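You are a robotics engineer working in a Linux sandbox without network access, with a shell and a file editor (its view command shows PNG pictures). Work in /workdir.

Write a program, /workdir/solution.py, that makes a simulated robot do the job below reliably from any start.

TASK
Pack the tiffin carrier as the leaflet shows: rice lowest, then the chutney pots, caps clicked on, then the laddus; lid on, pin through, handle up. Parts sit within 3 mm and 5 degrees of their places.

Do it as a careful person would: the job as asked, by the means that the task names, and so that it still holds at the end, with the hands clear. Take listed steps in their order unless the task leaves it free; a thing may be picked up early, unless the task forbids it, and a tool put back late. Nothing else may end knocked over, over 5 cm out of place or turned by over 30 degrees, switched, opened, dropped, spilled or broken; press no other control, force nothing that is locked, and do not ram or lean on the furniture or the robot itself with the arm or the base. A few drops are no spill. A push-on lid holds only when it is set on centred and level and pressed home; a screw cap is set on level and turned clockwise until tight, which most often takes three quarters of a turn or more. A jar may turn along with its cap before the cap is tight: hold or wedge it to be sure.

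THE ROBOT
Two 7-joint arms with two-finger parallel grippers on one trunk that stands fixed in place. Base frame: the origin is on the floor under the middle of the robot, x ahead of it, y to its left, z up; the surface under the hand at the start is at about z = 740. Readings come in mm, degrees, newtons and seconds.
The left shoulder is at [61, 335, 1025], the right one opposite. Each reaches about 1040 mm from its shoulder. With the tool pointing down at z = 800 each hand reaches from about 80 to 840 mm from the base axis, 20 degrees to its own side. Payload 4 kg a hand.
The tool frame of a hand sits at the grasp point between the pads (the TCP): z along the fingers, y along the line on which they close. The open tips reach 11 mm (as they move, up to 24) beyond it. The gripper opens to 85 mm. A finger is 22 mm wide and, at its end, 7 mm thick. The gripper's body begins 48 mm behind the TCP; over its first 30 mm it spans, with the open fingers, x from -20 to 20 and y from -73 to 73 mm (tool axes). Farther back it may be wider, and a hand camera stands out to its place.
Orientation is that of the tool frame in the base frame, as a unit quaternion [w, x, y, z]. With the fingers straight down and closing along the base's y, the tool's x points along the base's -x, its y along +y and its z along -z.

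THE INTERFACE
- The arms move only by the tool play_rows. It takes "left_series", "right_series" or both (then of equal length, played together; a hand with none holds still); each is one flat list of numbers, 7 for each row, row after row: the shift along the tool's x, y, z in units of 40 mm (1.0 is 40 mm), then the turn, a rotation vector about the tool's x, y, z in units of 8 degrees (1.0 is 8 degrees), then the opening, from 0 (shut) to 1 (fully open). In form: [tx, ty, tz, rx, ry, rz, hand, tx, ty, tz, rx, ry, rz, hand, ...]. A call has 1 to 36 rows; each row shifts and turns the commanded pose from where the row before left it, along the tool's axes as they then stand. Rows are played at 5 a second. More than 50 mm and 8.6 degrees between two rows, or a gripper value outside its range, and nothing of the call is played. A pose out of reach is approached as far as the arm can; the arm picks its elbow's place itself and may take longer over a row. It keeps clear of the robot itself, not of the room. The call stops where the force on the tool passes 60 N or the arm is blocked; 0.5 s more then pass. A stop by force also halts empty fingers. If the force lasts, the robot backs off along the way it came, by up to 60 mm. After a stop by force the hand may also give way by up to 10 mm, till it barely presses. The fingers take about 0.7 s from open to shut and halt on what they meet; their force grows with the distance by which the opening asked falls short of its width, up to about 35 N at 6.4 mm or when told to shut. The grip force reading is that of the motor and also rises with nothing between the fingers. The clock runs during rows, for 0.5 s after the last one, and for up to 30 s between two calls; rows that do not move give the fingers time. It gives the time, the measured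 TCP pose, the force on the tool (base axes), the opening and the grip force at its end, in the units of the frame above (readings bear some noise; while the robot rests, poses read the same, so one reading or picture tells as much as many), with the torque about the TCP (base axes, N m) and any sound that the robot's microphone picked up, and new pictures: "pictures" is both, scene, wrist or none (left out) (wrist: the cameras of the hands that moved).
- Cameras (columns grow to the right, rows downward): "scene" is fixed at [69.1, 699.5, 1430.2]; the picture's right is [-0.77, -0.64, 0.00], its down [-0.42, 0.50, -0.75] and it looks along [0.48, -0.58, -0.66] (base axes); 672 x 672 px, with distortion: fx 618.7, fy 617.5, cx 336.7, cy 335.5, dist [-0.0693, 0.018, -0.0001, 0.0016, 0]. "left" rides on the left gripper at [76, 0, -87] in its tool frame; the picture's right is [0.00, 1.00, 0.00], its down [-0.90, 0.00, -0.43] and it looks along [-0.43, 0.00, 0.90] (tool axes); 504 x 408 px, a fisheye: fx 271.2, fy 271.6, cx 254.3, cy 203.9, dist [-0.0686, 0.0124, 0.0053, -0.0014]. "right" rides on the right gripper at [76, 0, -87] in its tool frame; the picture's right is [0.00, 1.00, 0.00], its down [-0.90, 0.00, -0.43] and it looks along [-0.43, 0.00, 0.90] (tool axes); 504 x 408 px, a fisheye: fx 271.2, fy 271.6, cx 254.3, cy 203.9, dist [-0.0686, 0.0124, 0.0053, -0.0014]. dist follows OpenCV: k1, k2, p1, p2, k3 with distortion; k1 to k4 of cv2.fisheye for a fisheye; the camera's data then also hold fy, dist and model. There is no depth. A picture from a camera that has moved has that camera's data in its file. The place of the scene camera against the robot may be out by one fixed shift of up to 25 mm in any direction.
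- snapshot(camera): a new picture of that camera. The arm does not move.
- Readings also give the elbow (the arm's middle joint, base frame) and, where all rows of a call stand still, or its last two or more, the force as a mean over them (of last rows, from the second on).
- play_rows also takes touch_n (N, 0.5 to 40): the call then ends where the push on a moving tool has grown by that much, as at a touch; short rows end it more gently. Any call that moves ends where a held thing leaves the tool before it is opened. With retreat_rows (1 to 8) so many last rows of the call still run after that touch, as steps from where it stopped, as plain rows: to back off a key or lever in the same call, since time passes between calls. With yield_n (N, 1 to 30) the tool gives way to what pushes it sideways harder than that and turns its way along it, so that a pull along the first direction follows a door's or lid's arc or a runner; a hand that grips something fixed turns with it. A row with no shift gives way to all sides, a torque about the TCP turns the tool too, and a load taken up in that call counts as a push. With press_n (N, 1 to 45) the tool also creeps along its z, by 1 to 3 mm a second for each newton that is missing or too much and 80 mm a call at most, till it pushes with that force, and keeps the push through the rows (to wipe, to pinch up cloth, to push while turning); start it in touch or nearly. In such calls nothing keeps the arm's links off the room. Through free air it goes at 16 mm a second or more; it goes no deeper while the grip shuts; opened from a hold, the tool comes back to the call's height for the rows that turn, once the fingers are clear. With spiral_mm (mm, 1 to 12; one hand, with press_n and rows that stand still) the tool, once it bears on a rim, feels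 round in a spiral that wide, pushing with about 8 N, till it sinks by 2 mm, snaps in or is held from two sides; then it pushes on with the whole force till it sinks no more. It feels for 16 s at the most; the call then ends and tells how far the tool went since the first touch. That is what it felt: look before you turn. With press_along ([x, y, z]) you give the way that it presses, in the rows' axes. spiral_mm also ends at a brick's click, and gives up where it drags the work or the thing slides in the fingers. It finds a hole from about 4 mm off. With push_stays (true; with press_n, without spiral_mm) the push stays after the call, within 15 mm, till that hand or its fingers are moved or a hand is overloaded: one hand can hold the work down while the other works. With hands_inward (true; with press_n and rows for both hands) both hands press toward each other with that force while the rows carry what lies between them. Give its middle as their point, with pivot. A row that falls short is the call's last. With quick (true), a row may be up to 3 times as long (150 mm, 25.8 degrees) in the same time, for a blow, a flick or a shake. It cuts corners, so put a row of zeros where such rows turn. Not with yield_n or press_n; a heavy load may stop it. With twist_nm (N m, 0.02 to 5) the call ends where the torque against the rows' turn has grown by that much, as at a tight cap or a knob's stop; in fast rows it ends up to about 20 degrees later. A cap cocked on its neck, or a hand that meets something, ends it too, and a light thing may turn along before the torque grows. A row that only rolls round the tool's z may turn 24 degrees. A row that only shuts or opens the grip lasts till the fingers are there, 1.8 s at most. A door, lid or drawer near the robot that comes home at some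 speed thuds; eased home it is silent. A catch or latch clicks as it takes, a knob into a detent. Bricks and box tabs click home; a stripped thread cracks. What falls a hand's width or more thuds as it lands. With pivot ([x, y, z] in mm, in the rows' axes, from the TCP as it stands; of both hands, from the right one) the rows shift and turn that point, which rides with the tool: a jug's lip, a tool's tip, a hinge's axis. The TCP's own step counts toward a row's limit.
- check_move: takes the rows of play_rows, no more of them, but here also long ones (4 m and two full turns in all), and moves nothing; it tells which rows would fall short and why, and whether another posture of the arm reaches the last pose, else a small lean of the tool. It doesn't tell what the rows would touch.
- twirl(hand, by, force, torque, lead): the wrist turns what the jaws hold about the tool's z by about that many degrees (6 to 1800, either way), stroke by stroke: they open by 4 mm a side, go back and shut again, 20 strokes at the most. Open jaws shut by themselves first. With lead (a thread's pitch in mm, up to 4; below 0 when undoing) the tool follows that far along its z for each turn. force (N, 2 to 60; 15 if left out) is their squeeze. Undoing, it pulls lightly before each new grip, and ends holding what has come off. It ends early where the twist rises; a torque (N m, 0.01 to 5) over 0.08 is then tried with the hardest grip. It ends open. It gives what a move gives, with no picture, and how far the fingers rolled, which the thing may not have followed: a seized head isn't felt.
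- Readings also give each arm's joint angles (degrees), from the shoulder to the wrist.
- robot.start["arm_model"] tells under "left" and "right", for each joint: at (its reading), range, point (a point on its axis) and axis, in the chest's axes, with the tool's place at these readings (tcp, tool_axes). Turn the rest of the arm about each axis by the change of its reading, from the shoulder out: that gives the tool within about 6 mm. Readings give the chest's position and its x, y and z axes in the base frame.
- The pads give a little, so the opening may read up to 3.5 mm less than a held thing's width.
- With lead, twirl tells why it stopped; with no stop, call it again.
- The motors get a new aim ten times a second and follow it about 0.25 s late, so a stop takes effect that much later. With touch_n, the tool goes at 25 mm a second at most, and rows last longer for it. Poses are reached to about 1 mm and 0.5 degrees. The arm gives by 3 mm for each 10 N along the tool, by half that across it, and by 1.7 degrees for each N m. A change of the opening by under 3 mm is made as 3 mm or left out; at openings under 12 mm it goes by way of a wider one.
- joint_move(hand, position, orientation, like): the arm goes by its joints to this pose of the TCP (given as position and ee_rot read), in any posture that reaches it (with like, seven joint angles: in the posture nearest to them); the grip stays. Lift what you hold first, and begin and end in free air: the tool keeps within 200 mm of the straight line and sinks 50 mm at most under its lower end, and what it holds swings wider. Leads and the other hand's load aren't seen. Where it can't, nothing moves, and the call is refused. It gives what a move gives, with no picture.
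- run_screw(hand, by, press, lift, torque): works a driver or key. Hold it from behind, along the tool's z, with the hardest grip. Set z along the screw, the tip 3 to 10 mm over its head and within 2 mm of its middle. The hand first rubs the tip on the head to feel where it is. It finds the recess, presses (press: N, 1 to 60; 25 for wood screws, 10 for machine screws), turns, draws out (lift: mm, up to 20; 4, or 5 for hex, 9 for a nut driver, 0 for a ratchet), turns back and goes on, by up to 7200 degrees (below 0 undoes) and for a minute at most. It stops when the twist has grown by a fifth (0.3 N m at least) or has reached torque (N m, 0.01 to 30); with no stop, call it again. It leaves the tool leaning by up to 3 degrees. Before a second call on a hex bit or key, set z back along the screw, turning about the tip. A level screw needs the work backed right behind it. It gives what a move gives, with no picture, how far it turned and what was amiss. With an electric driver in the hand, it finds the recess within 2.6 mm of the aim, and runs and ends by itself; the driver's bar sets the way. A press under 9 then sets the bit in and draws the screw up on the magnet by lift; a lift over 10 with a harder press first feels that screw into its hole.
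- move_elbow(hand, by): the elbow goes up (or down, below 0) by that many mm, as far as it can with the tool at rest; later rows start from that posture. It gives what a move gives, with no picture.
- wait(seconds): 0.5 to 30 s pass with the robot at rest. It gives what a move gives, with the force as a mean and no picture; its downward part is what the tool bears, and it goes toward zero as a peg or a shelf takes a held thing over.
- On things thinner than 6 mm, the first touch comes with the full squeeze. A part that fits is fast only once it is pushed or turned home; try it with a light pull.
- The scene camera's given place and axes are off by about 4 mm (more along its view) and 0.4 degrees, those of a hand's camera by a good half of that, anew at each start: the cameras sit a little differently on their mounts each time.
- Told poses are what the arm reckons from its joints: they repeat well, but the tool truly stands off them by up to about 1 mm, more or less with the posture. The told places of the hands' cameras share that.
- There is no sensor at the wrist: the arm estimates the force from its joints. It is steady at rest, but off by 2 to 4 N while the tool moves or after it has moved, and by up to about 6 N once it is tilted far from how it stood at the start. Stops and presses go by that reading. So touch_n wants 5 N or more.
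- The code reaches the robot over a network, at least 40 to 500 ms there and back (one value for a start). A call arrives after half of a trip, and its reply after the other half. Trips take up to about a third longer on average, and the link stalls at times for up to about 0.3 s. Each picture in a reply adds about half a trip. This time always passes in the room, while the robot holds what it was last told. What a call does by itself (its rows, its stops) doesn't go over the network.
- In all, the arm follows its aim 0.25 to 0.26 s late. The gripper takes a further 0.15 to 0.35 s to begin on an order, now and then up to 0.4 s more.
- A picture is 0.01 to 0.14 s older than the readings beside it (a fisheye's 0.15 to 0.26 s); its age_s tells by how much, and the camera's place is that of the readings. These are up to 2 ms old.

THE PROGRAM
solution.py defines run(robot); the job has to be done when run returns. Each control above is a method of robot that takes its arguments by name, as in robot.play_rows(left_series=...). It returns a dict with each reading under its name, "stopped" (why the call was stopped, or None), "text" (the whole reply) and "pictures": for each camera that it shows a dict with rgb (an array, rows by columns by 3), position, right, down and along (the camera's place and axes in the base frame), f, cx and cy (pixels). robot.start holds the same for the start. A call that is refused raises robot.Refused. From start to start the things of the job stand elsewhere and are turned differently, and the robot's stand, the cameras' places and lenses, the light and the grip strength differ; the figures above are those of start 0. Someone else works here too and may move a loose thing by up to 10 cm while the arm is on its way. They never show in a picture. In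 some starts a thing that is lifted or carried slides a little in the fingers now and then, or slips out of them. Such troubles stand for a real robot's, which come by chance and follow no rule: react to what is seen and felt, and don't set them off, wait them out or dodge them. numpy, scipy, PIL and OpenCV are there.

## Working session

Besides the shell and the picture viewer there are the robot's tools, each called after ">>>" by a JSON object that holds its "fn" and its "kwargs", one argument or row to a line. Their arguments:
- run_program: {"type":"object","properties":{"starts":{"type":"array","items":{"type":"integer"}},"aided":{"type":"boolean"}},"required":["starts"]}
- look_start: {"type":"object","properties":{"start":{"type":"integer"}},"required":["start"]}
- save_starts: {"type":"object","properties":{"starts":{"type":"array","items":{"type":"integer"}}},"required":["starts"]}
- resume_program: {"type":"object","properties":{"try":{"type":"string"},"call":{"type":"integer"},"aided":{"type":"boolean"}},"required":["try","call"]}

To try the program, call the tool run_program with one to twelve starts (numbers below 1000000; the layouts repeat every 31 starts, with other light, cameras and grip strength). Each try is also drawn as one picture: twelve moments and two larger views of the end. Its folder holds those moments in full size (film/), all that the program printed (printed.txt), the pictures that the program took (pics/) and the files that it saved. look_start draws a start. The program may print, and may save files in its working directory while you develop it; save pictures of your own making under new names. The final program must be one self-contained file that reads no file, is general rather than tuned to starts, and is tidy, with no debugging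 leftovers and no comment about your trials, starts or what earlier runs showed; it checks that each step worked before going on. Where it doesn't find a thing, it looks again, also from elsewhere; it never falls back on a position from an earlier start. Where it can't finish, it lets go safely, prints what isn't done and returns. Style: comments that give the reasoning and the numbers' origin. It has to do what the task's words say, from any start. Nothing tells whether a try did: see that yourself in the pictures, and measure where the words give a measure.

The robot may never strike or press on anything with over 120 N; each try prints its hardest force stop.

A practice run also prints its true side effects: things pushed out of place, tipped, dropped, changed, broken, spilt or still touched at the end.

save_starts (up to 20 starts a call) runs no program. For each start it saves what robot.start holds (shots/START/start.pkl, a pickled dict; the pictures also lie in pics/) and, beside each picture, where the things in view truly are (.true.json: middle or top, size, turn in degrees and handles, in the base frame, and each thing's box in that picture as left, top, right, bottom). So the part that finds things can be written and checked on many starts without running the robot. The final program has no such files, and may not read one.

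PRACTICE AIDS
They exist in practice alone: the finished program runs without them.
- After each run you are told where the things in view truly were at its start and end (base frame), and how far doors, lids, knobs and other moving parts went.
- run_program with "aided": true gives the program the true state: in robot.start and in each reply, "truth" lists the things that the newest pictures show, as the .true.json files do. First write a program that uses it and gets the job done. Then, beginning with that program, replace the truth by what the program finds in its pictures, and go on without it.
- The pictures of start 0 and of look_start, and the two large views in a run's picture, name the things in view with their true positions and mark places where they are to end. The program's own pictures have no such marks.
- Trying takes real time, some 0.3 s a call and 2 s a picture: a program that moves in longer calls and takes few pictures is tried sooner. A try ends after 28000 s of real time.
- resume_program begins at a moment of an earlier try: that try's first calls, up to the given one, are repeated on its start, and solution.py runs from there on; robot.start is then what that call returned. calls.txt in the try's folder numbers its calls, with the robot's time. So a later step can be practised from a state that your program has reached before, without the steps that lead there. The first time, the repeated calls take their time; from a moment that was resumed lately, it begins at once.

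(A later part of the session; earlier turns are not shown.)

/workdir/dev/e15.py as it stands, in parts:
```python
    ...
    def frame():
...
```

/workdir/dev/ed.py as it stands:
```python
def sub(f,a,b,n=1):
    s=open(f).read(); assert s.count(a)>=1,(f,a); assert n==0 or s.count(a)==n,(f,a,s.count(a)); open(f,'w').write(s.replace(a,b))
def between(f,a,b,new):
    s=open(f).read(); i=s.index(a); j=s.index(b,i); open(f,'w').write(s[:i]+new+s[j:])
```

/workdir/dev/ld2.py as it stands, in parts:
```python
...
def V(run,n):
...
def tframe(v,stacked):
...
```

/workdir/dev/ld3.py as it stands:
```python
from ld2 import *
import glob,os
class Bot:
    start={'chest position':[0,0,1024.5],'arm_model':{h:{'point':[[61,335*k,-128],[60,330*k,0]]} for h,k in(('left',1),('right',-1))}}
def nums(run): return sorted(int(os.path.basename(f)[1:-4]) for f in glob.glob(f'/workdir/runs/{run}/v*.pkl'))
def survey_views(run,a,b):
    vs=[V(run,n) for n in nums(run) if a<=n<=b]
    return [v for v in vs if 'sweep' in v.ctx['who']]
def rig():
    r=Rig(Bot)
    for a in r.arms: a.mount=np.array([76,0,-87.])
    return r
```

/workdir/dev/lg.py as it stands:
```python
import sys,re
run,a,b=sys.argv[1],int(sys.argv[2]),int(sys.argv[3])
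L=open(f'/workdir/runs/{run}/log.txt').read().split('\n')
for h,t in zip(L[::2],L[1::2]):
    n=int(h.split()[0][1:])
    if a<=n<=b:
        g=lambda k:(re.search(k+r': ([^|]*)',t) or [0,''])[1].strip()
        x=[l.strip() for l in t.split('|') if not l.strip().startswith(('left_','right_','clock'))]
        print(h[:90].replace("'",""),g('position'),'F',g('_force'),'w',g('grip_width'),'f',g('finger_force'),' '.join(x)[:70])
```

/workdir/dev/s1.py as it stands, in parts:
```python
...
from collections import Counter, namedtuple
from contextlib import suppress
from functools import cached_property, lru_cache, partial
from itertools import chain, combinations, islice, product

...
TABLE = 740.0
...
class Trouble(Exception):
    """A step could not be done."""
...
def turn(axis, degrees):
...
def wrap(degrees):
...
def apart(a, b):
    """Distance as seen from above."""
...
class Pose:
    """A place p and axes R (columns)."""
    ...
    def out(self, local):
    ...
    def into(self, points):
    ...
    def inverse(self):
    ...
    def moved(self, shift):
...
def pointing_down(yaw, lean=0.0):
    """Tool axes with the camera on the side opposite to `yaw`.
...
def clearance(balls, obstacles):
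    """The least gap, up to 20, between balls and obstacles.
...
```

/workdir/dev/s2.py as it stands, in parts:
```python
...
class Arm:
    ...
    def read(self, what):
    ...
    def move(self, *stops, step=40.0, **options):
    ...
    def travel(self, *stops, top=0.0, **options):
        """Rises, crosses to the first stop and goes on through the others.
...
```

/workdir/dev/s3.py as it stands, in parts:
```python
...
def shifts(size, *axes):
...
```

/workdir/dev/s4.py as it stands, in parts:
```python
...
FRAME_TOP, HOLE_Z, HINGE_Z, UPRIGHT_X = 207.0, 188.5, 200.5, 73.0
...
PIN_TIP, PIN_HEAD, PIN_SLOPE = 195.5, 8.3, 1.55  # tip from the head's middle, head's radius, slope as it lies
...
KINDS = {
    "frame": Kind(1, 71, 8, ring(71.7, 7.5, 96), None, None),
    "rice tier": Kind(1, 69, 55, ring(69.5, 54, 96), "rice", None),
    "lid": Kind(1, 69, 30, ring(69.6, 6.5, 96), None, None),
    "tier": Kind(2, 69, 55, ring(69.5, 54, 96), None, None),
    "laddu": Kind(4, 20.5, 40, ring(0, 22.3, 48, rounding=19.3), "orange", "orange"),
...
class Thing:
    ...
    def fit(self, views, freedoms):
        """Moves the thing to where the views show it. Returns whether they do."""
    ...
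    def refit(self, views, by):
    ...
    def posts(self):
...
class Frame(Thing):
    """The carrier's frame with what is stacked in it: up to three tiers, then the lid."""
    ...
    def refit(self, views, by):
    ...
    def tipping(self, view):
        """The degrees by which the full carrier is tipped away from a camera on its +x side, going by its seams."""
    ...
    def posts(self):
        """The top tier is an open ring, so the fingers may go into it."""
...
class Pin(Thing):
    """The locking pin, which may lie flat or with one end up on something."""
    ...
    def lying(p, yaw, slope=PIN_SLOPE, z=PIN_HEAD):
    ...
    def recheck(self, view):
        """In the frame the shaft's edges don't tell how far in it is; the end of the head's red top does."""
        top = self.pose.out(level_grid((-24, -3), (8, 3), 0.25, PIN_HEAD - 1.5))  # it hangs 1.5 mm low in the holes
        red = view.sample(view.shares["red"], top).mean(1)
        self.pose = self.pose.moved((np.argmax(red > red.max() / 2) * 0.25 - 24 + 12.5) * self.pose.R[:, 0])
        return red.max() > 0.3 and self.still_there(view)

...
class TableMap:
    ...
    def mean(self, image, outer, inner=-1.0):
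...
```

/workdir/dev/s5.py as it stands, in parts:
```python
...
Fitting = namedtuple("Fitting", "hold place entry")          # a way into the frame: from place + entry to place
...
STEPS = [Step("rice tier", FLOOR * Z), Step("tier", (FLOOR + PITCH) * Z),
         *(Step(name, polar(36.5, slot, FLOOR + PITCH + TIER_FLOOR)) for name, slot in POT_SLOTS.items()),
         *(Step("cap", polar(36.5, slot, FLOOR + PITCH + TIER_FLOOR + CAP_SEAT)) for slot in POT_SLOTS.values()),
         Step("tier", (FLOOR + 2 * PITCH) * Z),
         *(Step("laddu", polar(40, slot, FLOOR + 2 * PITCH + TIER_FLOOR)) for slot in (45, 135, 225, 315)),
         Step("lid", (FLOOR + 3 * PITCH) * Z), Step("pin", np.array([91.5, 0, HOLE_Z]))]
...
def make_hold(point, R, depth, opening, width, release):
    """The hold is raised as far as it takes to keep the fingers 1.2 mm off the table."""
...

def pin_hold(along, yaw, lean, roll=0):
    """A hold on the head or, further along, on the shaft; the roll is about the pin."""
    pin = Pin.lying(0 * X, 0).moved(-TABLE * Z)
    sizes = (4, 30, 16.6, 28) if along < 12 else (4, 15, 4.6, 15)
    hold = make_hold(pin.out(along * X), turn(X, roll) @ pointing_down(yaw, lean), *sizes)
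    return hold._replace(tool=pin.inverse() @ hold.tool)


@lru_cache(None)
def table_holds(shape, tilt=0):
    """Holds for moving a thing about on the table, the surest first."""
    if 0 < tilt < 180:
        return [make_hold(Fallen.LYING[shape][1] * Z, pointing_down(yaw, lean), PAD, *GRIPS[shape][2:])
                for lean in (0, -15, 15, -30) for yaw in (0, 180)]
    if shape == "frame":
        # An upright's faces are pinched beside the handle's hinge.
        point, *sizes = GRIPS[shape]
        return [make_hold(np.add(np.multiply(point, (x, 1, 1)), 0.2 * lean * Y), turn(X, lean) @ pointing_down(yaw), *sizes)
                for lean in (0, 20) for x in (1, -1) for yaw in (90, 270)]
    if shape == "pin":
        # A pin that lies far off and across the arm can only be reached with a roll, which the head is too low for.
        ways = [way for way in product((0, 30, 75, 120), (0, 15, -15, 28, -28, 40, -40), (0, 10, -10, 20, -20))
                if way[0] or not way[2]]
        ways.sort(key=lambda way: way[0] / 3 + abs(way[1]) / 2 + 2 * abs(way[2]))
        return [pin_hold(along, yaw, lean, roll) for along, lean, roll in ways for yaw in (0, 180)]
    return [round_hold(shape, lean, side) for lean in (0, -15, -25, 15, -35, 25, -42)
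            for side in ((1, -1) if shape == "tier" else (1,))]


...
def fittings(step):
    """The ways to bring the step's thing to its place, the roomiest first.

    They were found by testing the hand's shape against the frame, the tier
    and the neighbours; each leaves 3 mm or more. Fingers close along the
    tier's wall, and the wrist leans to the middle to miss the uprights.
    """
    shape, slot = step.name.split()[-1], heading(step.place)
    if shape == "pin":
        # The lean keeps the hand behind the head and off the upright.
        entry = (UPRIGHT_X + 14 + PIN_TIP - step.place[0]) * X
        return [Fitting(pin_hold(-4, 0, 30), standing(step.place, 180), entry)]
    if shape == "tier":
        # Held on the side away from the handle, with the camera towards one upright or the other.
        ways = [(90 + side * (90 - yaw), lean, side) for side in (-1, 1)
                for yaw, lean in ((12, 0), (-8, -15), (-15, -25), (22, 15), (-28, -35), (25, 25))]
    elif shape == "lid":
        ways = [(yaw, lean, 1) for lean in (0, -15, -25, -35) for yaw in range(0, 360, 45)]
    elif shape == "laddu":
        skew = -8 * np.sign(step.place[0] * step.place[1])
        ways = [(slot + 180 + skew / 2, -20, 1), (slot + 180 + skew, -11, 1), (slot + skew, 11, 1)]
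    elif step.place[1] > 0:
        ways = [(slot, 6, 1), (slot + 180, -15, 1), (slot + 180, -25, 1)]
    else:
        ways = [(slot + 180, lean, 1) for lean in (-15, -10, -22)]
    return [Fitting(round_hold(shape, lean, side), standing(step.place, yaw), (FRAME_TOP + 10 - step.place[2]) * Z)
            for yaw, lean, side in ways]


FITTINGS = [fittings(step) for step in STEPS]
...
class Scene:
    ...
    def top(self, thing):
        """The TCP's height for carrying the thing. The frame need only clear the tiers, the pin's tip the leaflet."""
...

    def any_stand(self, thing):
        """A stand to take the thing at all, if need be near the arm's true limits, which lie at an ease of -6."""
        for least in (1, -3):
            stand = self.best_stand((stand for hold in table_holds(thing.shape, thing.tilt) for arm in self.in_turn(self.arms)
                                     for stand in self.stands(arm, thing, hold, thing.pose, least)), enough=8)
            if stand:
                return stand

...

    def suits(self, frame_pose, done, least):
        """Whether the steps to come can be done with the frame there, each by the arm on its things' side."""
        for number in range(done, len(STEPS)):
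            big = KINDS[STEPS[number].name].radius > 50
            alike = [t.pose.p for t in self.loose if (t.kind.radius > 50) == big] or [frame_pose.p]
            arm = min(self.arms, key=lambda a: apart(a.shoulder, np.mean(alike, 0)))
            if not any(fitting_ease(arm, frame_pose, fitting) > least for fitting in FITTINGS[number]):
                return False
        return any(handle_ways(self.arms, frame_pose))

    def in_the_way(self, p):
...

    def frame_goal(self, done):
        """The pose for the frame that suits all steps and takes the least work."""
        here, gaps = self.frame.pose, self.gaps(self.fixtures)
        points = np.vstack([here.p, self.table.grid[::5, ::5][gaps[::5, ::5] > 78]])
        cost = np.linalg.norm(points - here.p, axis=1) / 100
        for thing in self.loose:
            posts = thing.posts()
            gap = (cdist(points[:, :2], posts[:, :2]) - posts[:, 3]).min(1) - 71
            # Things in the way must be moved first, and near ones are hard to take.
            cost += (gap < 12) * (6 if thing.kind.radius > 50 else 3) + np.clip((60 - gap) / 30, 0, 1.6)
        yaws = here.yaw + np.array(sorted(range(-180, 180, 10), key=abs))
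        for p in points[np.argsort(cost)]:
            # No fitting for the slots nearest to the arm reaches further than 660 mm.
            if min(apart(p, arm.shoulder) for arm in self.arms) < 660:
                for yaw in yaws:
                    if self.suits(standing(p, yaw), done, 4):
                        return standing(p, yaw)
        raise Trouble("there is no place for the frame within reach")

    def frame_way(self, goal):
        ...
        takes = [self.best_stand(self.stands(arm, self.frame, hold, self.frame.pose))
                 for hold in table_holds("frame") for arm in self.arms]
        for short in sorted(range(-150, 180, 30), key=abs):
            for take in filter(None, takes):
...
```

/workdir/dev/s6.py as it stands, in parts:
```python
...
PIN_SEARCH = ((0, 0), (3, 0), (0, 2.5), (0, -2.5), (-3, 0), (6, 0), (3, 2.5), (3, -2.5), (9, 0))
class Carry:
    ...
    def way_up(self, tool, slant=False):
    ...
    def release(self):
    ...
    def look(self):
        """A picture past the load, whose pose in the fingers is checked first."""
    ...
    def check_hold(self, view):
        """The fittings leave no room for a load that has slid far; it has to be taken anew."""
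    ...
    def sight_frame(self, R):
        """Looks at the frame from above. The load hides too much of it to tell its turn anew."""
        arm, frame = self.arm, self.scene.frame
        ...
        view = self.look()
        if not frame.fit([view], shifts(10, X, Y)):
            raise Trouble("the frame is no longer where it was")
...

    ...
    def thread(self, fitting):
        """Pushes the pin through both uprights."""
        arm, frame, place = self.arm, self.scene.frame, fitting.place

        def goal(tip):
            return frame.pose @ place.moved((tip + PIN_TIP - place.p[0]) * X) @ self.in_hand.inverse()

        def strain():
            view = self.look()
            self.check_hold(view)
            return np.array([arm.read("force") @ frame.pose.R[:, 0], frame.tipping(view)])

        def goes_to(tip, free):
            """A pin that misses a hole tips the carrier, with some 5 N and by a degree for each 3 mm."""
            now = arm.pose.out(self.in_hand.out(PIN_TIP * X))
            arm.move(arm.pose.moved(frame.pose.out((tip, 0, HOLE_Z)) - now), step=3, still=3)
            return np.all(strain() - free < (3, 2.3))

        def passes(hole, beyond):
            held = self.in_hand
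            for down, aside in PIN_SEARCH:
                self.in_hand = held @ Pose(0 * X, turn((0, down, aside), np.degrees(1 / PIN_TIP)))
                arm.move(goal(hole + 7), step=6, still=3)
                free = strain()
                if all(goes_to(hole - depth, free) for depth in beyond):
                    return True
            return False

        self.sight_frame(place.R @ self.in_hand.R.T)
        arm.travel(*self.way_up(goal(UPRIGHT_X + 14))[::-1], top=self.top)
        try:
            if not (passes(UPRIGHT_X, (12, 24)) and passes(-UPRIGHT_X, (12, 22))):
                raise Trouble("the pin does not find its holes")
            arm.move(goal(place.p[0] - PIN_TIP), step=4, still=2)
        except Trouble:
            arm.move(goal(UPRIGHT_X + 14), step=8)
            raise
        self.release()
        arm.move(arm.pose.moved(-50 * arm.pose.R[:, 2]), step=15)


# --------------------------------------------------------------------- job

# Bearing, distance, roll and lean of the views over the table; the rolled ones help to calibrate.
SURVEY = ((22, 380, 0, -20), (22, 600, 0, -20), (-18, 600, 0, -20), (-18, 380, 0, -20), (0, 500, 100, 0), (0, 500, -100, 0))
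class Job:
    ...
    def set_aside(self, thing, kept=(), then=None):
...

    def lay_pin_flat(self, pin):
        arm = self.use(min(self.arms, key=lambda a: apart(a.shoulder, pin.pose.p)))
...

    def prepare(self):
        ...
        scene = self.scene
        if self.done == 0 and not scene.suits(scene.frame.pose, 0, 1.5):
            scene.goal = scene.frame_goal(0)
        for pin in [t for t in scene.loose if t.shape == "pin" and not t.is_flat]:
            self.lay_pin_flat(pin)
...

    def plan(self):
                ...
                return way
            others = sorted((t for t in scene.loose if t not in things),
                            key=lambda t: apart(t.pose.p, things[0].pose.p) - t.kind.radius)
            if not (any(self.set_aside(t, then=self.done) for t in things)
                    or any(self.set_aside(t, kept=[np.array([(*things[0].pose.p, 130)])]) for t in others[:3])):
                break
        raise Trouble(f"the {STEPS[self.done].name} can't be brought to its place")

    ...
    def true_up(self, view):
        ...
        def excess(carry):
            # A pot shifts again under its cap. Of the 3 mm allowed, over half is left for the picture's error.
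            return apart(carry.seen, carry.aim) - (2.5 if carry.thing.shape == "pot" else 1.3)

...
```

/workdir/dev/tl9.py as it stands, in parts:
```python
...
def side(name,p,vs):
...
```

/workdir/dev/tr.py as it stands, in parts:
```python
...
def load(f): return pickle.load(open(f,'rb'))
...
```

```bash
cd /workdir/dev; cat > st2.py <<'EOF'
import sys,re,glob,numpy as np,collections
np.set_printoptions(precision=1,suppress=True,linewidth=200)
S=collections.defaultdict(list); LAST=collections.defaultdict(list)
SL=[0,0,90,210,330,90,210,330,0,45,135,225,315,0,0]
for f in sum((sorted(glob.glob(f'/workdir/runs/{r}_start*/dev.txt')) for r in sys.argv[1:]),[]):
    prev={}; nud=0
    for l in dict.fromkeys(open(f)):
        nud+=' nudge ' in l
        m=re.search(r'inspect (\d+) seen\[(.*?)\] TRUE (.*) off\[(.*?)\]',l)
        if m:
            n=int(m[1]); seen,name,true=np.array(m[2].split(),float),m[3],np.array(m[4].split(),float)
            a=np.radians(SL[n]); R=np.array([[np.cos(a),np.sin(a)],[-np.sin(a),np.cos(a)]])
            S[name.split()[-1],SL[n],n not in prev].append([*R@true,*R@(seen-true)]); prev[n]=(name.split()[-1],np.hypot(*true),np.hypot(*seen))
    for n,(k,t,s) in prev.items(): LAST[k].append((t,s))
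    print(f.split('/')[3],nud,end='; ')
print()
for k in sorted(S):
    a=np.array(S[k]); print(k,len(a),'true(rad,tan)',a[:,:2].mean(0),'+-',a[:,:2].std(0),' seen-true',a[:,2:].mean(0),'+-',a[:,2:].std(0))
for k,a in LAST.items(): a=np.array(a); print(k,len(a),'last true rms %.1f max %.1f seen max %.1f'%(np.sqrt((a[:,0]**2).mean()),a[:,0].max(),a[:,1].max()))
EOF
python3 st2.py 027 031
```

```text
027_start0 4; 027_start10 1; 027_start13 0; 027_start15 0; 027_start18 0; 027_start22 0; 027_start25 1; 027_start26 1; 027_start30 1; 027_start4 0; 027_start8 7; 027_start9 0; 031_start10 6; 031_start13 9; 031_start15 4; 031_start18 6; 031_start4 5; 031_start9 8; 
('cap', 90, False) 53 true(rad,tan) [ 0.3 -0.1] +- [1.  1.1]  seen-true [-0.4  0.2] +- [0.6 0.5]
('cap', 90, True) 12 true(rad,tan) [-1.   0.2] +- [1.3 1.3]  seen-true [-0.3  0.2] +- [0.8 0.4]
('cap', 210, False) 33 true(rad,tan) [-0.3 -0.6] +- [0.9 1.3]  seen-true [0.2 0.2] +- [0.4 0.7]
('cap', 210, True) 11 true(rad,tan) [-0.3 -0.2] +- [1.  1.3]  seen-true [0.2 0.1] +- [0.5 0.6]
('cap', 330, False) 14 true(rad,tan) [-0.  -0.3] +- [0.9 1.1]  seen-true [0.2 0.4] +- [0.7 0.6]
('cap', 330, True) 9 true(rad,tan) [ 0.4 -0.4] +- [1.1 0.8]  seen-true [-0.   0.1] +- [0.7 0.8]
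('laddu', 45, False) 49 true(rad,tan) [0.7 0.4] +- [0.7 0.9]  seen-true [-0.9 -0.2] +- [0.4 0.5]
('laddu', 45, True) 8 true(rad,tan) [-0.3  0.5] +- [0.8 1.5]  seen-true [-0.8 -0. ] +- [0.5 0.8]
('laddu', 135, False) 34 true(rad,tan) [ 0.2 -0.2] +- [0.9 0.8]  seen-true [-0.2  0.3] +- [0.5 0.3]
('laddu', 135, True) 8 true(rad,tan) [-0.3 -0.2] +- [1. 1.]  seen-true [-0.1  0.3] +- [0.6 0.3]
('laddu', 225, False) 24 true(rad,tan) [-0.8 -0.2] +- [0.7 0.8]  seen-true [1.  0.3] +- [0.5 0.6]
('laddu', 225, True) 8 true(rad,tan) [-0.6 -0.4] +- [1.1 0.7]  seen-true [0.8 0.2] +- [0.5 0.6]
('laddu', 315, False) 7 true(rad,tan) [-0.7  0. ] +- [0.5 0.7]  seen-true [ 0.5 -0.5] +- [0.4 0.5]
('laddu', 315, True) 7 true(rad,tan) [-1.  -0.2] +- [0.7 0.8]  seen-true [ 0.5 -0.4] +- [0.5 0.5]
('lid', 0, False) 1 true(rad,tan) [-2.  1.] +- [0. 0.]  seen-true [ 1.  -0.5] +- [0. 0.]
('lid', 0, True) 7 true(rad,tan) [-0.5  0.7] +- [0.9 0.8]  seen-true [ 0.4 -0.2] +- [0.4 0.6]
('pin', 0, False) 4 true(rad,tan) [1.4 0.1] +- [1.2 0.5]  seen-true [-1.2 -0.1] +- [0.6 0.5]
('pin', 0, True) 6 true(rad,tan) [-0.  -0.4] +- [1.6 0.5]  seen-true [-0.9  0.4] +- [0.7 0.5]
('pot', 90, False) 33 true(rad,tan) [0.3 0. ] +- [0.8 0.8]  seen-true [ 0.3 -0.1] +- [0.5 0.5]
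('pot', 90, True) 13 true(rad,tan) [0.3 0. ] +- [0.8 0.8]  seen-true [ 0.5 -0.2] +- [0.5 0.5]
('pot', 210, False) 46 true(rad,tan) [ 0.2 -0.9] +- [1.2 0.8]  seen-true [ 0.1 -0.2] +- [0.5 1. ]
('pot', 210, True) 13 true(rad,tan) [ 0.5 -0.7] +- [0.7 0.8]  seen-true [ 0.1 -0. ] +- [0.3 0.7]
('pot', 330, False) 46 true(rad,tan) [-0.1  0.2] +- [0.9 0.8]  seen-true [-0.4  0.1] +- [0.6 0.4]
('pot', 330, True) 12 true(rad,tan) [ 0.2 -0.1] +- [0.8 0.9]  seen-true [-0.5  0.2] +- [0.5 0.5]
('tier', 0, False) 8 true(rad,tan) [-0.2 -0.1] +- [0.8 0.9]  seen-true [0.3 0.2] +- [0.5 0.6]
('tier', 0, True) 35 true(rad,tan) [-0.3  0.4] +- [1.  0.8]  seen-true [0.1 0.1] +- [0.5 0.5]
tier 35 last true rms 1.1 max 2.3 seen max 1.8
pot 38 last true rms 1.3 max 2.5 seen max 2.7
cap 32 last true rms 1.5 max 2.5 seen max 2.0
laddu 31 last true rms 1.1 max 2.3 seen max 1.8
lid 7 last true rms 1.5 max 2.8 seen max 1.7
pin 6 last true rms 1.5 max 3.2 seen max 1.2
```

```bash
cd /workdir/runs; grep -H "TROUBLE" 02[3-9]_*/dev.txt 03*_*/dev.txt | grep -E "left the|slid" | sed -E 's/\/dev.txt:#/ /; s/TROUBLE//; s/the (left|right) arm was stopped in//; s/\((left|right) hand\): the held thing left the tool//' | cut -c1-130
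```

```text
023_start0 252  the right arm was stopped: stopped in row 7 ; the commanded pose is now the measured one
023_start26 96  the right arm was stopped: stopped in row 8 ; the commanded pose is now the measured one
024_start1 227  the right arm was stopped: stopped in row 6 ; the commanded pose is now the measured one
024_start1 464  the right arm was stopped: stopped in row 8 ; the commanded pose is now the measured one
024_start1 619  the right arm was stopped: stopped in row 6 ; the commanded pose is now the measured one
024_start2 290  the right arm was stopped: stopped in row 7 ; the commanded pose is now the measured one
024_start2 506  the right arm was stopped: stopped in row 3 ; the commanded pose is now the measured one
024_start26 550  the left arm was stopped: stopped in row 6 ; the commanded pose is now the measured one
024_start3 497  the right arm was stopped: stopped in row 3 ; the commanded pose is now the measured one
024_start3 498  the right arm was stopped: stopped in row 14 ; the commanded pose is now the measured one
025_start1 404  the right arm was stopped: stopped in row 3 ; the commanded pose is now the measured one
025_start1 426  the right arm was stopped: stopped in row 3 ; the commanded pose is now the measured one
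025_start1 469  the right arm was stopped: stopped in row 3 ; the commanded pose is now the measured one
025_start1 542  the pin has slid in the fingers
025_start1 550  the right arm was stopped: stopped in row 19 ; the commanded pose is now the measured one
025_start2 520  the right arm was stopped: stopped in row 1 ; the commanded pose is now the measured one
025_start2 616  the lid has slid in the fingers
025_start2 690  the right arm was stopped: stopped in row 6 ; the commanded pose is now the measured one
025_start3 369  the right arm was stopped: stopped in row 3 ; the commanded pose is now the measured one
025_start3 390  the right arm was stopped: stopped in row 3 ; the commanded pose is now the measured one
025_start3 411  the right arm was stopped: stopped in row 3 ; the commanded pose is now the measured one
025_start3 455  the right arm was stopped: stopped in row 3 ; the commanded pose is now the measured one
025_start3 502  the right arm was stopped: stopped in row 3 ; the commanded pose is now the measured one
025_start3 517  the right arm was stopped: stopped in row 3 ; the commanded pose is now the measured one
025_start3 518  the right arm was stopped: stopped in row 5 ; the commanded pose is now the measured one
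025_start3 588  the pin has slid in the fingers
025_start3 645  the pin has slid in the fingers
025_start3 699  the right arm was stopped: stopped in row 4 ; the commanded pose is now the measured one
025_start3 746  the pin has slid in the fingers
025_start3 802  the pin has slid in the fingers
025_start3 858  the pin has slid in the fingers
025_start3 914  the pin has slid in the fingers
025_start5 116  the right arm was stopped: stopped in row 6 ; the commanded pose is now the measured one
025_start5 299  the right arm was stopped: stopped in row 22 ; the commanded pose is now the measured one
025_start5 602  the right arm was stopped: stopped in row 8 ; the commanded pose is now the measured one
025_start5 784  the right arm was stopped: stopped in row 3 ; the commanded pose is now the measured one
025_start5 800  the right arm was stopped: stopped in row 3 ; the commanded pose is now the measured one
025_start5 854  the left arm was stopped: stopped in row 3 ; the commanded pose is now the measured one
025_start5 875  the left arm was stopped: stopped in row 3 ; the commanded pose is now the measured one
025_start5 876  the left arm was stopped: stopped in row 5 ; the commanded pose is now the measured one
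025_start6 408  the right arm was stopped: stopped in row 1 ; the commanded pose is now the measured one
025_start6 409  the right arm was stopped: stopped in row 10 ; the commanded pose is now the measured one
025_start7 160  the right arm was stopped: stopped in row 6 ; the commanded pose is now the measured one
025_start7 313  the right arm was stopped: stopped in row 2 ; the commanded pose is now the measured one
025_start7 536  the right arm was stopped: stopped in row 3 ; the commanded pose is now the measured one
025_start7 579  the right arm was stopped: stopped in row 3 ; the commanded pose is now the measured one
025_start7 582  the right arm was stopped: stopped in row 3 ; the commanded pose is now the measured one
025_start7 713  the right arm was stopped: stopped in row 6 ; the commanded pose is now the measured one
025_start7 779  the pin has slid in the fingers
025_start7 781  the right arm was stopped: stopped in row 25 ; the commanded pose is now the measured one
027_start0 96  ['take', '_t', 'take', 'rise'] h238  row 10 
027_start0 369  ['run', 'step', 'h', 'pack'] h131 the cap has slid in the fingers
027_start0 503  ['h', 'pack', 'sight_frame', 'h'] h280 the laddu has left the hand
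027_start26 79  ['take', '_t', 'take', 'rise'] h195  row 8 
027_start26 223  ['step', 'h', 'pack', 'sight_frame'] h281 the white pot has slid in the fingers
027_start8 368  ['take', '_t', 'take', 'rise'] h208  row 9 
028_start1 100  ['leave', 'lower', 'feel', 'move'] h146  row 18 
029_start33 153  ['leave', 'lower', 'feel', 'move'] h238  row 9 
029_start33 333  ['leave', 'lower', 'feel', 'move'] h106  row 8 
029_start33 402  ['take', '_t', 'take', 'rise'] h105  row 5 
029_start9 480  ['take', '_t', 'take', 'rise'] h139  row 6 
031_start10 95  ['h', 'close', 'squeeze', 'grip'] h38  row 3 
031_start10 404  ['run', 'step', 'h', 'pack'] h131 the cap has slid in the fingers
031_start13 472  ['h', 'close', 'squeeze', 'grip'] h34  row 3 
031_start15 153  ['step', 'h', 'pack', 'sight_frame'] h280 the red pot has slid in the fingers
031_start15 340  ['run', 'step', 'h', 'pack'] h132 the cap has slid in the fingers
031_start15 450  ['take', '_t', 'take', 'rise'] h134  row 5 
031_start15 645  ['h', 'close', 'squeeze', 'grip'] h33  row 3 
031_start18 585  ['take', '_t', 'take', 'rise'] h127  row 6 
031_start18 648  ['take', '_t', 'take', 'rise'] h121  row 5 
031_start18 855  ['take', '_t', 'take', 'rise'] h215  row 9 
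031_start18 1026  ['take', '_t', 'take', 'rise'] h128  row 6 
031_start18 1324  ['take', '_t', 'take', 'rise'] h248  row 10 
031_start9 521  ['h', 'pack', 'sight_frame', 'travel'] h280  row 8 
```

```bash
cd /workdir/dev; for a in "025_start5 299" "025_start7 313" "025_start2 520" "031_start9 521" "028_start1 100" "029_start33 153" "029_start33 333"; do set -- $a; echo "== $a: $(awk -v n=$2 '{split($1,x,"#"); if(x[2]+0<=n && $2=="take") l=$0} END{print l}' ../runs/$1/dev.txt | cut -c1-60)"; python3 lg.py $1 $(($2-2)) $2 | cut -c1-130; done; awk '/^#52[01] /,/^#556/' ../runs/031_start9/dev.txt | grep -vE "fit" | cut -c1-140 | head
```

```text
== 025_start5 299: #288 take cap right [ 537.4 -330.7] lean15  t=690 real=534
#297 snapshot {camera: right}  F  w  f  taken
#298 play_rows {right_series: 14} [537.2, -326.1, 1019.9] F [0.4, 1.5, -1.0] w 52.4 f 33.0 
#299 play_rows {right_series: 35} [564.5, -164.6, 1018.9] F [-0.9, -1.1, -0.5] w 45.5 f 0.0 heard: thud stopped in row 22 (right h
== 025_start7 313: #260 take cap right [ 590.3 -541.9] lean6  t=735 real=542
#311 play_rows {right_series: 2} [533.4, -36.9, 986.4] F [1.6, 0.3, 0.9] w 58.1 f 0.0 
#312 play_rows {right_series: 30, touch_n: 6} [532.5, -35.5, 853.2] F [1.3, 0.0, 1.1] w 58.1 f 0.1 
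#313 play_rows {right_series: 3} [532.2, -34.6, 855.4] F [1.7, -0.7, 0.4] w 44.8 f 0.0 stopped in row 2 (right hand): the held thi
== 025_start2 520: #506 take laddu right [ 721.4 -108. ] lean25 slant t=1254 re
#518 play_rows {right_series: 3} [724.6, -116.3, 773.6] F [-0.5, -4.2, 0.3] w 39.1 f 27.0 
#519 snapshot {camera: right}  F  w  f  taken
#520 play_rows {right_series: 14} [725.0, -116.1, 777.5] F [-0.2, -4.0, -0.1] w 38.8 f 1.5 stopped in row 1 (right hand): the held
== 031_start9 521: #511 take lid left [479.  516.6] lean0  t=1323 real=1096
#519 snapshot {camera: left}  F  w  f  taken
#520 play_rows {left_series: 13} [478.4, 517.5, 1020.1] F [0.6, -0.5, -0.4] w 27.6 f 34.7 
#521 play_rows {left_series: 20} [523.1, 315.7, 1020.2] F [0.0, -2.3, 0.1] w 19.6 f 0.0 heard: thud stopped in row 8 (left hand): 
== 028_start1 100: #85 take green pot right [446.1 -38.6] lean0  t=258 real=194
#98 snapshot {camera: right}  F  w  f  taken
#99 play_rows {right_series: 15, touch_n: 6} [525.7, -352.1, 960.8] F [1.6, 1.4, 0.2] w 45.6 f 18.3 
#100 play_rows {right_series: 18, touch_n: 6} [526.1, -353.6, 885.8] F [-0.6, 1.3, 1.0] w 42.4 f 0.0 heard: thud stopped in row 18
== 029_start33 153: #141 take cap right [ 609.6 -267.1] lean0  t=466 real=329
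#151 play_rows {right_series: 17} [545.8, -268.0, 1019.3] F [0.4, 0.4, -1.1] w 53.2 f 33.4 
#152 snapshot {camera: right}  F  w  f  taken
#153 play_rows {right_series: 17, touch_n: 6} [545.9, -267.3, 978.5] F [0.5, 1.0, 0.5] w 42.0 f 0.1 heard: thud stopped in row 9 (
== 029_start33 333: #319 take laddu right [ 567.8 -355.1] lean15  t=994 real=695
#331 play_rows {right_series: 16, touch_n: 6} [462.6, -454.9, 956.9] F [2.2, 1.3, 2.5] w 40.3 f 7.4 
#332 play_rows {right_series: 19, touch_n: 6} [463.3, -455.6, 880.6] F [1.2, 1.9, 1.4] w 40.3 f 6.7 
#333 play_rows {right_series: 18, touch_n: 6} [463.0, -455.1, 846.0] F [0.9, 2.6, 1.4] w 36.4 f 0.1 stopped in row 8 (right hand):
#520 pack lid t=1341
#521 TEXT ['heard: thud', 'stopped in row 8 (left hand): the held thing left the tool; the commanded pose is now the measured one']
#521 TROUBLE ['h', 'pack', 'sight_frame', 'travel'] h280 the left arm was stopped in row 8 (left hand): the held thing left the tool
#521 put_down  t=1344
#522 survey  t=1346
#554 take lid left [513.9 360.6] lean0  t=1433 real=1186
```

```bash
cd /workdir/dev
mkdir -p bak31; cp s[1-6].py dbg.py bak31/; cat sim.py; cat ld2.py; du -sh ../runs; df -h /workdir | tail -1; for d in ../runs/0{2,3}*; do n=$(ls $d/v0*.pkl 2>/dev/null | wc -l); [ $n -gt 10 ] && echo -n "$(basename $d) "; done
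```

```text
from t9 import *
use(globals(),'s2.py','s5.py','s6.py')
import sys,copy
class Bot:
    start={'chest position':[0,0,1024.5],'arm_model':{h:{'point':[[61,335*k,-128],[60,330*k,0]]} for h,k in(('left',1),('right',-1))}}
def load_scene(run):
    f=f'/workdir/dev/cache/{run}.pkl'
    if not os.path.exists(f):
        vs=getviews(globals(),run); ok=[]
        for h in('left','right'):
            w=[v for v in vs if v.hand==h and v.tool.p[2]>950]
            if calibrate(w) is not None: ok+=w
        m=TableMap(ok); th=find_things(m,{k:v.count for k,v in KINDS.items()},0); m.rp=m.rest_posts(th); m.lp=m.leaflet_posts(); hands={v.hand for v in ok}; m.views=[]; m.levels={}
        pickle.dump((m,th,hands),open(f,'wb'))
    m,th,hands=pickle.load(open(f,'rb')); m.rest_posts=lambda t:m.rp; m.leaflet_posts=lambda:m.lp
    return m,th,hands
class FakeCarry:
    def __init__(s,job,st): s.job,s.st=job,st; st.thing.pose=st.pose
    def d(s,st):
        R=(st.pose@st.hold.tool).R
        return f"{st.arm.name[0]}{angle_between(R[:,2],-Z):.0f}{'s' if st.slant else ''}r{s.job.scene.room(st,s.job.scene.obstacles(st.thing)):.0f}"
    def leave(s,to):
        print(f"[MOVE {s.st.thing.name} {s.d(s.st)} {s.st.pose.p[:2].round()}->{to.pose.p[:2].round()} {s.d(to)}"+(f" by {wrap(to.pose.yaw-s.st.pose.yaw):.0f}" if s.st.thing.shape=='frame' else '')+']',end=' '); s.st.thing.pose=to.pose
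    def pack(s,f): print(s.st.thing.name[:3]+':'+s.d(s.st),end=' ')
    thread=pack
class Sim(Job):
    def use(s,a): return a
    def take(s,st): return FakeCarry(s,st)
    def inspect(s,a): pass
def simulate(m,th,hands,tag):
    j=Sim(Bot); j.arms=[a for a in j.arms if a.name in hands]; j.scene=Scene(m,th,j.arms); t0=time.time()
    for a in j.arms: a.mount=np.array([76,0,-87.]); a.travel=lambda *a,**k:None; a.look=lambda:None
    for t in th:
        if t.shape=='pin': t.locate=lambda v:True
    print(tag,end=': ')
    try:
        j.prepare()
        while j.done<15: j.step()
        print('H',[a.name[0] for a,R in handle_ways(j.arms,j.scene.frame.pose)][:1],end='')
    except Trouble as e: print('TROUBLE',e,end='')
    print(f' {time.time()-t0:.0f}s',flush=True)
    return j
if __name__=='__main__':
    os.makedirs('/workdir/dev/cache',exist_ok=True)
    for run in sys.argv[1:]: simulate(*load_scene(run),run)
from t9 import *
use(globals(),'s2.py','s5.py','s6.py')
def V(run,n):
    f=f'/workdir/runs/{run}/v{n:03d}.pkl'; v=getview(globals(),f); v.ctx=pickle.load(open(f,'rb')).get('ctx'); return v
def tfind(v,name,near):
    return min((t for t in v.truth if t['name']==NAME.get(name,name)),key=lambda t:np.linalg.norm(np.array(t['centre'])-near),default=None)
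def tframe(v,stacked):
    t=tfind(v,'frame',0*Z); return Frame('frame',standing(at_height(t['centre'],TABLE),t['yaw']),stacked)
def load_of(v):
    c=v.ctx; return (Pin if c['thing']=='pin' else Thing)(c['thing'],v.tool@Pose(*c['in_hand']))
def hide(v,th):
    foot=th.underside()[:,:3]*1.05; v.hide(th.pose.out(np.vstack([foot,foot+th.kind.height*Z])))
def show(v,things,s=2,mask=True):
    im=bgr(v,s)
    if mask: im=np.uint8(im*(0.55+0.45*cv2.resize(v.shown,None,fx=s,fy=s))[...,None])
    for th,col in zip(things,((0,0,255),(0,255,255),(255,0,255),(255,255,0))*4): dots(im,v,contour(th.outline,th.pose,v.camera.p)[0],s,col,1 if s>1.4 else 0)
    return im
5.4G	../runs
/dev/vda        252G  7.0G   75G   9% /
020_start10 020_start11 020_start13 020_start17 020_start2 020_start22 022_start0 022_start25 022_start26 022_start30 023_start0 023_start26 024_start1 024_start2 024_start26 024_start3 025_start1 025_start2 025_start3 025_start5 025_start6 025_start7 027_start0 027_start10 027_start13 027_start15 027_start18 027_start22 027_start25 027_start26 027_start30 027_start4 027_start8 027_start9 028_start1 028_start7 029_start33 029_start7 029_start9 030_start11 030_start9 031_start10 031_start13 031_start15 031_start18 031_start4 031_start9 
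```

```bash
cd /workdir/dev; cat > p7.py <<'EOF'
from ed import *
sub('s1.py','from contextlib import suppress\n','from contextlib import suppress\nfrom copy import copy\n')
sub('s4.py','''        self.pose = self.pose.moved((np.argmax(red > red.max() / 2) * 0.25 - 24 + 12.5) * self.pose.R[:, 0])
''','''        end = np.argmax(red > red.max() / 2) * 0.25 - 24 - 1  # the head's dark edge takes 1 mm
        self.pose = self.pose.moved((end + 12.5) * self.pose.R[:, 0])
''')
between('s5.py','def pin_hold(','def table_holds','''def pin_hold(pin, along, yaw, lean, roll=0):
    """A hold on the head or, further along, on the shaft; the roll is about the pin."""
    pose, depth = pin.pose.moved(-TABLE * Z), 4 if pin.is_flat else 7  # a propped pin's height is 2 mm in doubt
    sizes = (30, 16.6, 28) if along < 12 else (15, 4.6, 15)
    hold = make_hold(pose.out(along * X), turn(Z, pose.yaw) @ turn(X, roll) @ pointing_down(yaw, lean), depth, *sizes)
    return hold._replace(tool=pose.inverse() @ hold.tool)


''')
sub('s5.py','''def table_holds(shape, tilt=0):
    """Holds for moving a thing about on the table, the surest first."""
    if 0 < tilt < 180:''','''def table_holds(thing):
    """Holds for moving a thing about on the table, the surest first."""
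    shape = thing.shape
    if 0 < thing.tilt < 180:''')
sub('s5.py','[pin_hold(along, yaw, lean, roll) for','[pin_hold(thing, along, yaw, lean, roll) for')
sub('s5.py','Fitting(pin_hold(-4, 0, 30), ','Fitting(pin_hold(Pin("pin", Pin.lying(Z, 0)), -4, 0, 30), ')
sub('s5.py','table_holds(thing.shape, thing.tilt)','table_holds(thing)')
sub('s5.py','table_holds("frame")','table_holds(self.frame)')
sub('s5.py','''    def frame_goal(self, done):
        """The pose for the frame that suits all steps and takes the least work."""
''','''    def shuts_in(self, frame_pose, things):
        """Whether the filled frame at a pose would keep the hands from one of the things, as beside the leaflet."""
        alone = copy(self)
        alone.frame, alone.loose = Frame("frame", frame_pose, 3), []
        alone.fixtures = self.fixtures + [alone.frame.posts() + (0, 0, 6, 6)]
        return any(apart(t.pose.p, frame_pose.p) < 220 and not alone.any_stand(t, (2,)) for t in things)

    def frame_goal(self):
        """The pose for the frame that suits all steps and takes the least work."""
''')
sub('s5.py','''                for yaw in yaws:
                    if self.suits(standing(p, yaw), done, 4):
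                        return standing(p, yaw)
''','''                staying = [t for t in self.loose if t not in self.in_the_way(p)]
                for pose in islice((standing(p, yaw) for yaw in yaws if self.suits(standing(p, yaw), 4)), 0, None, 3):
                    if not self.shuts_in(pose, staying):
                        return pose
''')
sub('s5.py','''    def suits(self, frame_pose, done, least):
        """Whether the steps to come can be done with the frame there, each by the arm on its things' side."""
        for number in range(done, len(STEPS)):
            big = KINDS[STEPS[number].name].radius > 50
''','''    def suits(self, frame_pose, least):
        """Whether all steps can be done with the frame there, each by the arm on its things' side."""
        for step, ways in zip(STEPS, FITTINGS):
            big = KINDS[step.name].radius > 50
''')
sub('s5.py','> least for fitting in FITTINGS[number]):','> least for fitting in ways):')
sub('s5.py','''    def any_stand(self, thing):''','''    def any_stand(self, thing, eases=(1, -3)):''')
sub('s5.py','        for least in (1, -3):\n','        for least in eases:\n')
sub('s6.py','''        if self.done == 0 and not scene.suits(scene.frame.pose, 0, 1.5):
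            scene.goal = scene.frame_goal(0)
''','''        if self.done == 0 and (not scene.suits(scene.frame.pose, 1.5) or scene.shuts_in(scene.frame.pose, scene.loose)):
            scene.goal = scene.frame_goal()
''')
sub('s6.py','''            others = sorted((t for t in scene.loose if t not in things),
                            key=lambda t: apart(t.pose.p, things[0].pose.p) - t.kind.radius)
            if not (any(self.set_aside(t, then=self.done) for t in things)
                    or any(self.set_aside(t, kept=[np.array([(*things[0].pose.p, 130)])]) for t in others[:3])):
                break
''','''            if not (any(self.set_aside(t, then=self.done) for t in things) or self.make_room(things[0])):
                break
''')
sub('s6.py','''    def lay_pin_flat(''','''    def make_room(self, thing):
        """Sets the nearest neighbour aside that stands within a hand's width of the thing."""
        around = np.array([(*thing.pose.p, thing.kind.radius + 90)])
        gaps = {t: clearance(around, [t.posts()]) for t in self.scene.loose if t is not thing}
        return any(self.set_aside(t, kept=[around]) for t in sorted(gaps, key=gaps.get) if gaps[t] < 0)

    def lay_pin_flat(''')
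between('s6.py','''        arm, frame, place = self.arm, self.scene.frame, fitting.place

        def goal(tip):''','''

# --------------------------------------------------------------------- job''','''        arm, frame, place = self.arm, self.scene.frame, fitting.place

        def goal(tip, z=HOLE_Z):
            return frame.pose @ Pose((tip + PIN_TIP, 0, z), place.R) @ self.in_hand.inverse()

        def strain():
            view = self.look()
            self.check_hold(view)
            return np.array([arm.read("force") @ frame.pose.R[:, 0], frame.tipping(view)])

        def goes_to(tip, free):
            """A pin that misses a hole tips or shoves the carrier, with some 5 N and by a degree for each 3 mm."""
            now = arm.pose.out(self.in_hand.out(PIN_TIP * X))
            arm.move(arm.pose.moved(frame.pose.out((tip, 0, HOLE_Z)) - now), step=3, still=3)
            return np.all(strain() - free < (3, 2.3))

        def passes(hole):
            arm.move(goal(hole + 7), step=6, still=3)
            free = strain()
            return goes_to(hole - 12, free) and goes_to(hole - 22, free)

        for down, aside in PIN_SEARCH:
            self.in_hand = self.taken
            self.sight_frame(place.R @ self.in_hand.R.T)
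            # A pin that has drooped in the fingers is turned back by bearing its end on the upright's top.
            arm.travel(*self.way_up(goal(UPRIGHT_X - 30, FRAME_TOP + 1))[::-1], top=self.top)
            arm.move(*(goal(UPRIGHT_X + tip, FRAME_TOP + 10) for tip in (-30, 14)), goal(UPRIGHT_X + 14), step=10)
            self.in_hand = self.taken @ Pose(0 * X, turn((0, down, aside), np.degrees(1 / PIN_TIP)))
            try:
                if passes(UPRIGHT_X) and passes(-UPRIGHT_X):
                    arm.move(goal(place.p[0] - PIN_TIP), step=4, still=2)
                    self.release()
                    return arm.move(arm.pose.moved(-50 * arm.pose.R[:, 2]), step=15)
            finally:
                if self.in_hand is not None:
                    arm.move(goal(UPRIGHT_X + 14), step=8)
        raise Trouble("the pin does not find its holes")
''')
sub('s6.py','''        """Looks at the frame from above. The load hides too much of it to tell its turn anew."""''','''        """Looks at the frame from above. Any load but the pin hides too much of it to tell its turn anew."""''')
sub('s6.py','''        if not frame.fit([view], shifts(10, X, Y)):''','''        if not (frame.fit([view], shifts(10, X, Y)) if self.thing.is_round else frame.refit([view], 14)):''')
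sub('s6.py','''- (2.5 if carry.thing.shape == "pot" else 1.3)''','''- {"pot": 2.5, "tier": 1, "lid": 1}.get(carry.thing.shape, 1.2)''')
EOF
python3 p7.py; sed -n '/^def use/,/^def /p' t9.py | head -20; cat > tl11.py <<'EOF'
from ld3 import *
for run in sorted(glob.glob('/workdir/runs/0[23][571]_*')):
    run=os.path.basename(run); out=[]
    for n in nums(run)[-45:] if 'start15' not in run else [716]:
        D=pickle.load(open(f'/workdir/runs/{run}/v{n:03d}.pkl','rb')); c=D.get('ctx') or {}
        if c.get('thing')=='pin' and 'sight_frame' in c['who'] and any(t['name']=='tiffin frame' for t in D['truth']):
            v=V(run,n); T=tframe(v,4).pose
            for d,a in(((0,0,0),0),((9,1,0),2),((-4,-6,0),-2)):
                f=Frame('frame',T@standing(d,a),4); ok=f.refit([v],14); out.append(f"{T.into(f.pose.p)[:2].round(1)}/{wrap(f.pose.yaw-T.yaw):.1f} s{f.strength:.2f}")
            break
    if out: print(run,*out)
EOF
python3 tl11.py
```

```text
025_start1 [-0.2  0.3]/0.2 s0.33 [-0.3  0.2]/0.1 s0.33 [-0.3  0.1]/-0.1 s0.33
025_start3 [-2.2  0.5]/0.7 s0.33 [-2.3  0.5]/0.7 s0.33 [-2.2  0.5]/0.7 s0.33
025_start6 [0.7 0.8]/-0.2 s0.30 [0.8 0.9]/-0.2 s0.30 [0.7 0.8]/-0.2 s0.30
025_start7 [-0.6  0.3]/0.2 s0.28 [0.8 1.3]/1.2 s0.28 [-0.5  0.4]/0.3 s0.28Traceback (most recent call last):
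  File "/workdir/dev/tl11.py", line 5, in <module>
    D=pickle.load(open(f'/workdir/runs/{run}/v{n:03d}.pkl','rb')); c=D.get('ctx') or {}
                  ~~~~^^^^^^^^^^^^^^^^^^^^^^^^^^^^^^^^^^^^^^^^^^
FileNotFoundError: [Errno 2] No such file or directory: '/workdir/runs/027_start15/v716.pkl'
```

```bash
cd /workdir/dev; sed -n 1,30p t9.py | cut -c1-220; grep -n "def getview" -A12 ld.py | cut -c1-220 | head -40; ls cache 2>/dev/null | head -30 | tr '\n' ' '
```

```text
from ld import *
use(globals(),'s1.py','s3.py','s4.py')
import time
np.set_printoptions(precision=1,suppress=True,linewidth=170)
NAME={'frame':'tiffin frame','tier':'tiffin tier','lid':'tiffin lid','cap':'blue pot cap','pin':'locking pin','red pot':'chutney pot','green pot':'chutney pot','white pot':'chutney pot'}
def tr_things(vs):
    out=[]
    for v in vs[::-1]:
        for t in v.truth or []:
            if not any(o['name']==t['name'] and apart(o['centre'],t['centre'])<5 for o in out): out.append(t)
    return out
def err(th,T):
    c=th.pose.out((91.5,0,0)) if th.name=='pin' else th.pose.p
    t=min((t for t in T if t['name']==NAME.get(th.name,th.name)),key=lambda t:apart(t['centre'],c),default=None)
    if t is None: return 'notruth'
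    s=f"{apart(t['centre'],c):.1f}"
    if th.name=='frame': s+=f"/{wrap(th.pose.yaw-t['yaw']):.1f}d"
    if th.name=='pin': s+=f"/{wrap(th.pose.yaw+180-t['yaw']):.1f}d z{th.pose.p[2]-TABLE:.1f},{th.pose.out((195,0,0))[2]-TABLE:.1f} dz{c[2]-t['centre'][2]:.1f}"
    return s
def drawmap(m,things,fix):
    im=np.uint8(np.dstack([m.bare*160]*3)); P=lambda p:(int((p[1]+1150)/3),int(p[0]/3))
    for x,y,z,r in np.vstack([fix]+[t.posts() for t in things]): cv2.circle(im,P((x,y)),int(r/3),(255,int(min(255,z-740)),0),1)
    return np.ascontiguousarray(im[::-1,::-1])
if __name__=='__main__':
  ims=[]
  for s in (2,11,13,17,10,22):
    vs=getviews(globals(),f'020_start{s}'); T=tr_things(vs)
    for h in('left','right'):
        w=[v for v in vs if v.hand==h]
        if calibrate(w[:-2]) is None: print('no cal',h)
5:def getview(g,f,err=True):
6-    d=pickle.load(open(f,'rb')); v=g['View'](d['pic'],g['Pose'](d['p'],d['R']),d['w'],d.get('mount',np.array([75.7,0,-87])),d['err'] if err else np.zeros(6)); v.hand=d['hand']; v.truth=d.get('truth'); v.file=f; return 
7:def getviews(g,run,err=True): return [getview(g,f,err) for f in sorted(glob.glob(f'/workdir/runs/{run}/v*.pkl'))]
8-def bgr(v,s=1): 
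9-    im=np.ascontiguousarray(v.rgb[...,::-1]); im=cv2.resize(im,None,fx=s,fy=s,interpolation=cv2.INTER_CUBIC if s>=1 else cv2.INTER_AREA)
10-    cv2.putText(im,os.path.basename(getattr(v,'file','')),(3,12),0,.45,(0,255,255)); return im
11-def dots(im,v,P,s=1,col=(0,0,255),r=0):
12-    for x,y in (v.project(P).reshape(-1,2)+.5)*s-.5:
13-        if abs(x)<5000 and abs(y)<5000: cv2.circle(im,(int(round(x)),int(round(y))),r,col,-1)
020_start10.pkl 020_start11.pkl 020_start13.pkl 020_start17.pkl 020_start2.pkl 020_start22.pkl 022_start0.pkl 022_start25.pkl 022_start26.pkl 022_start30.pkl 
```

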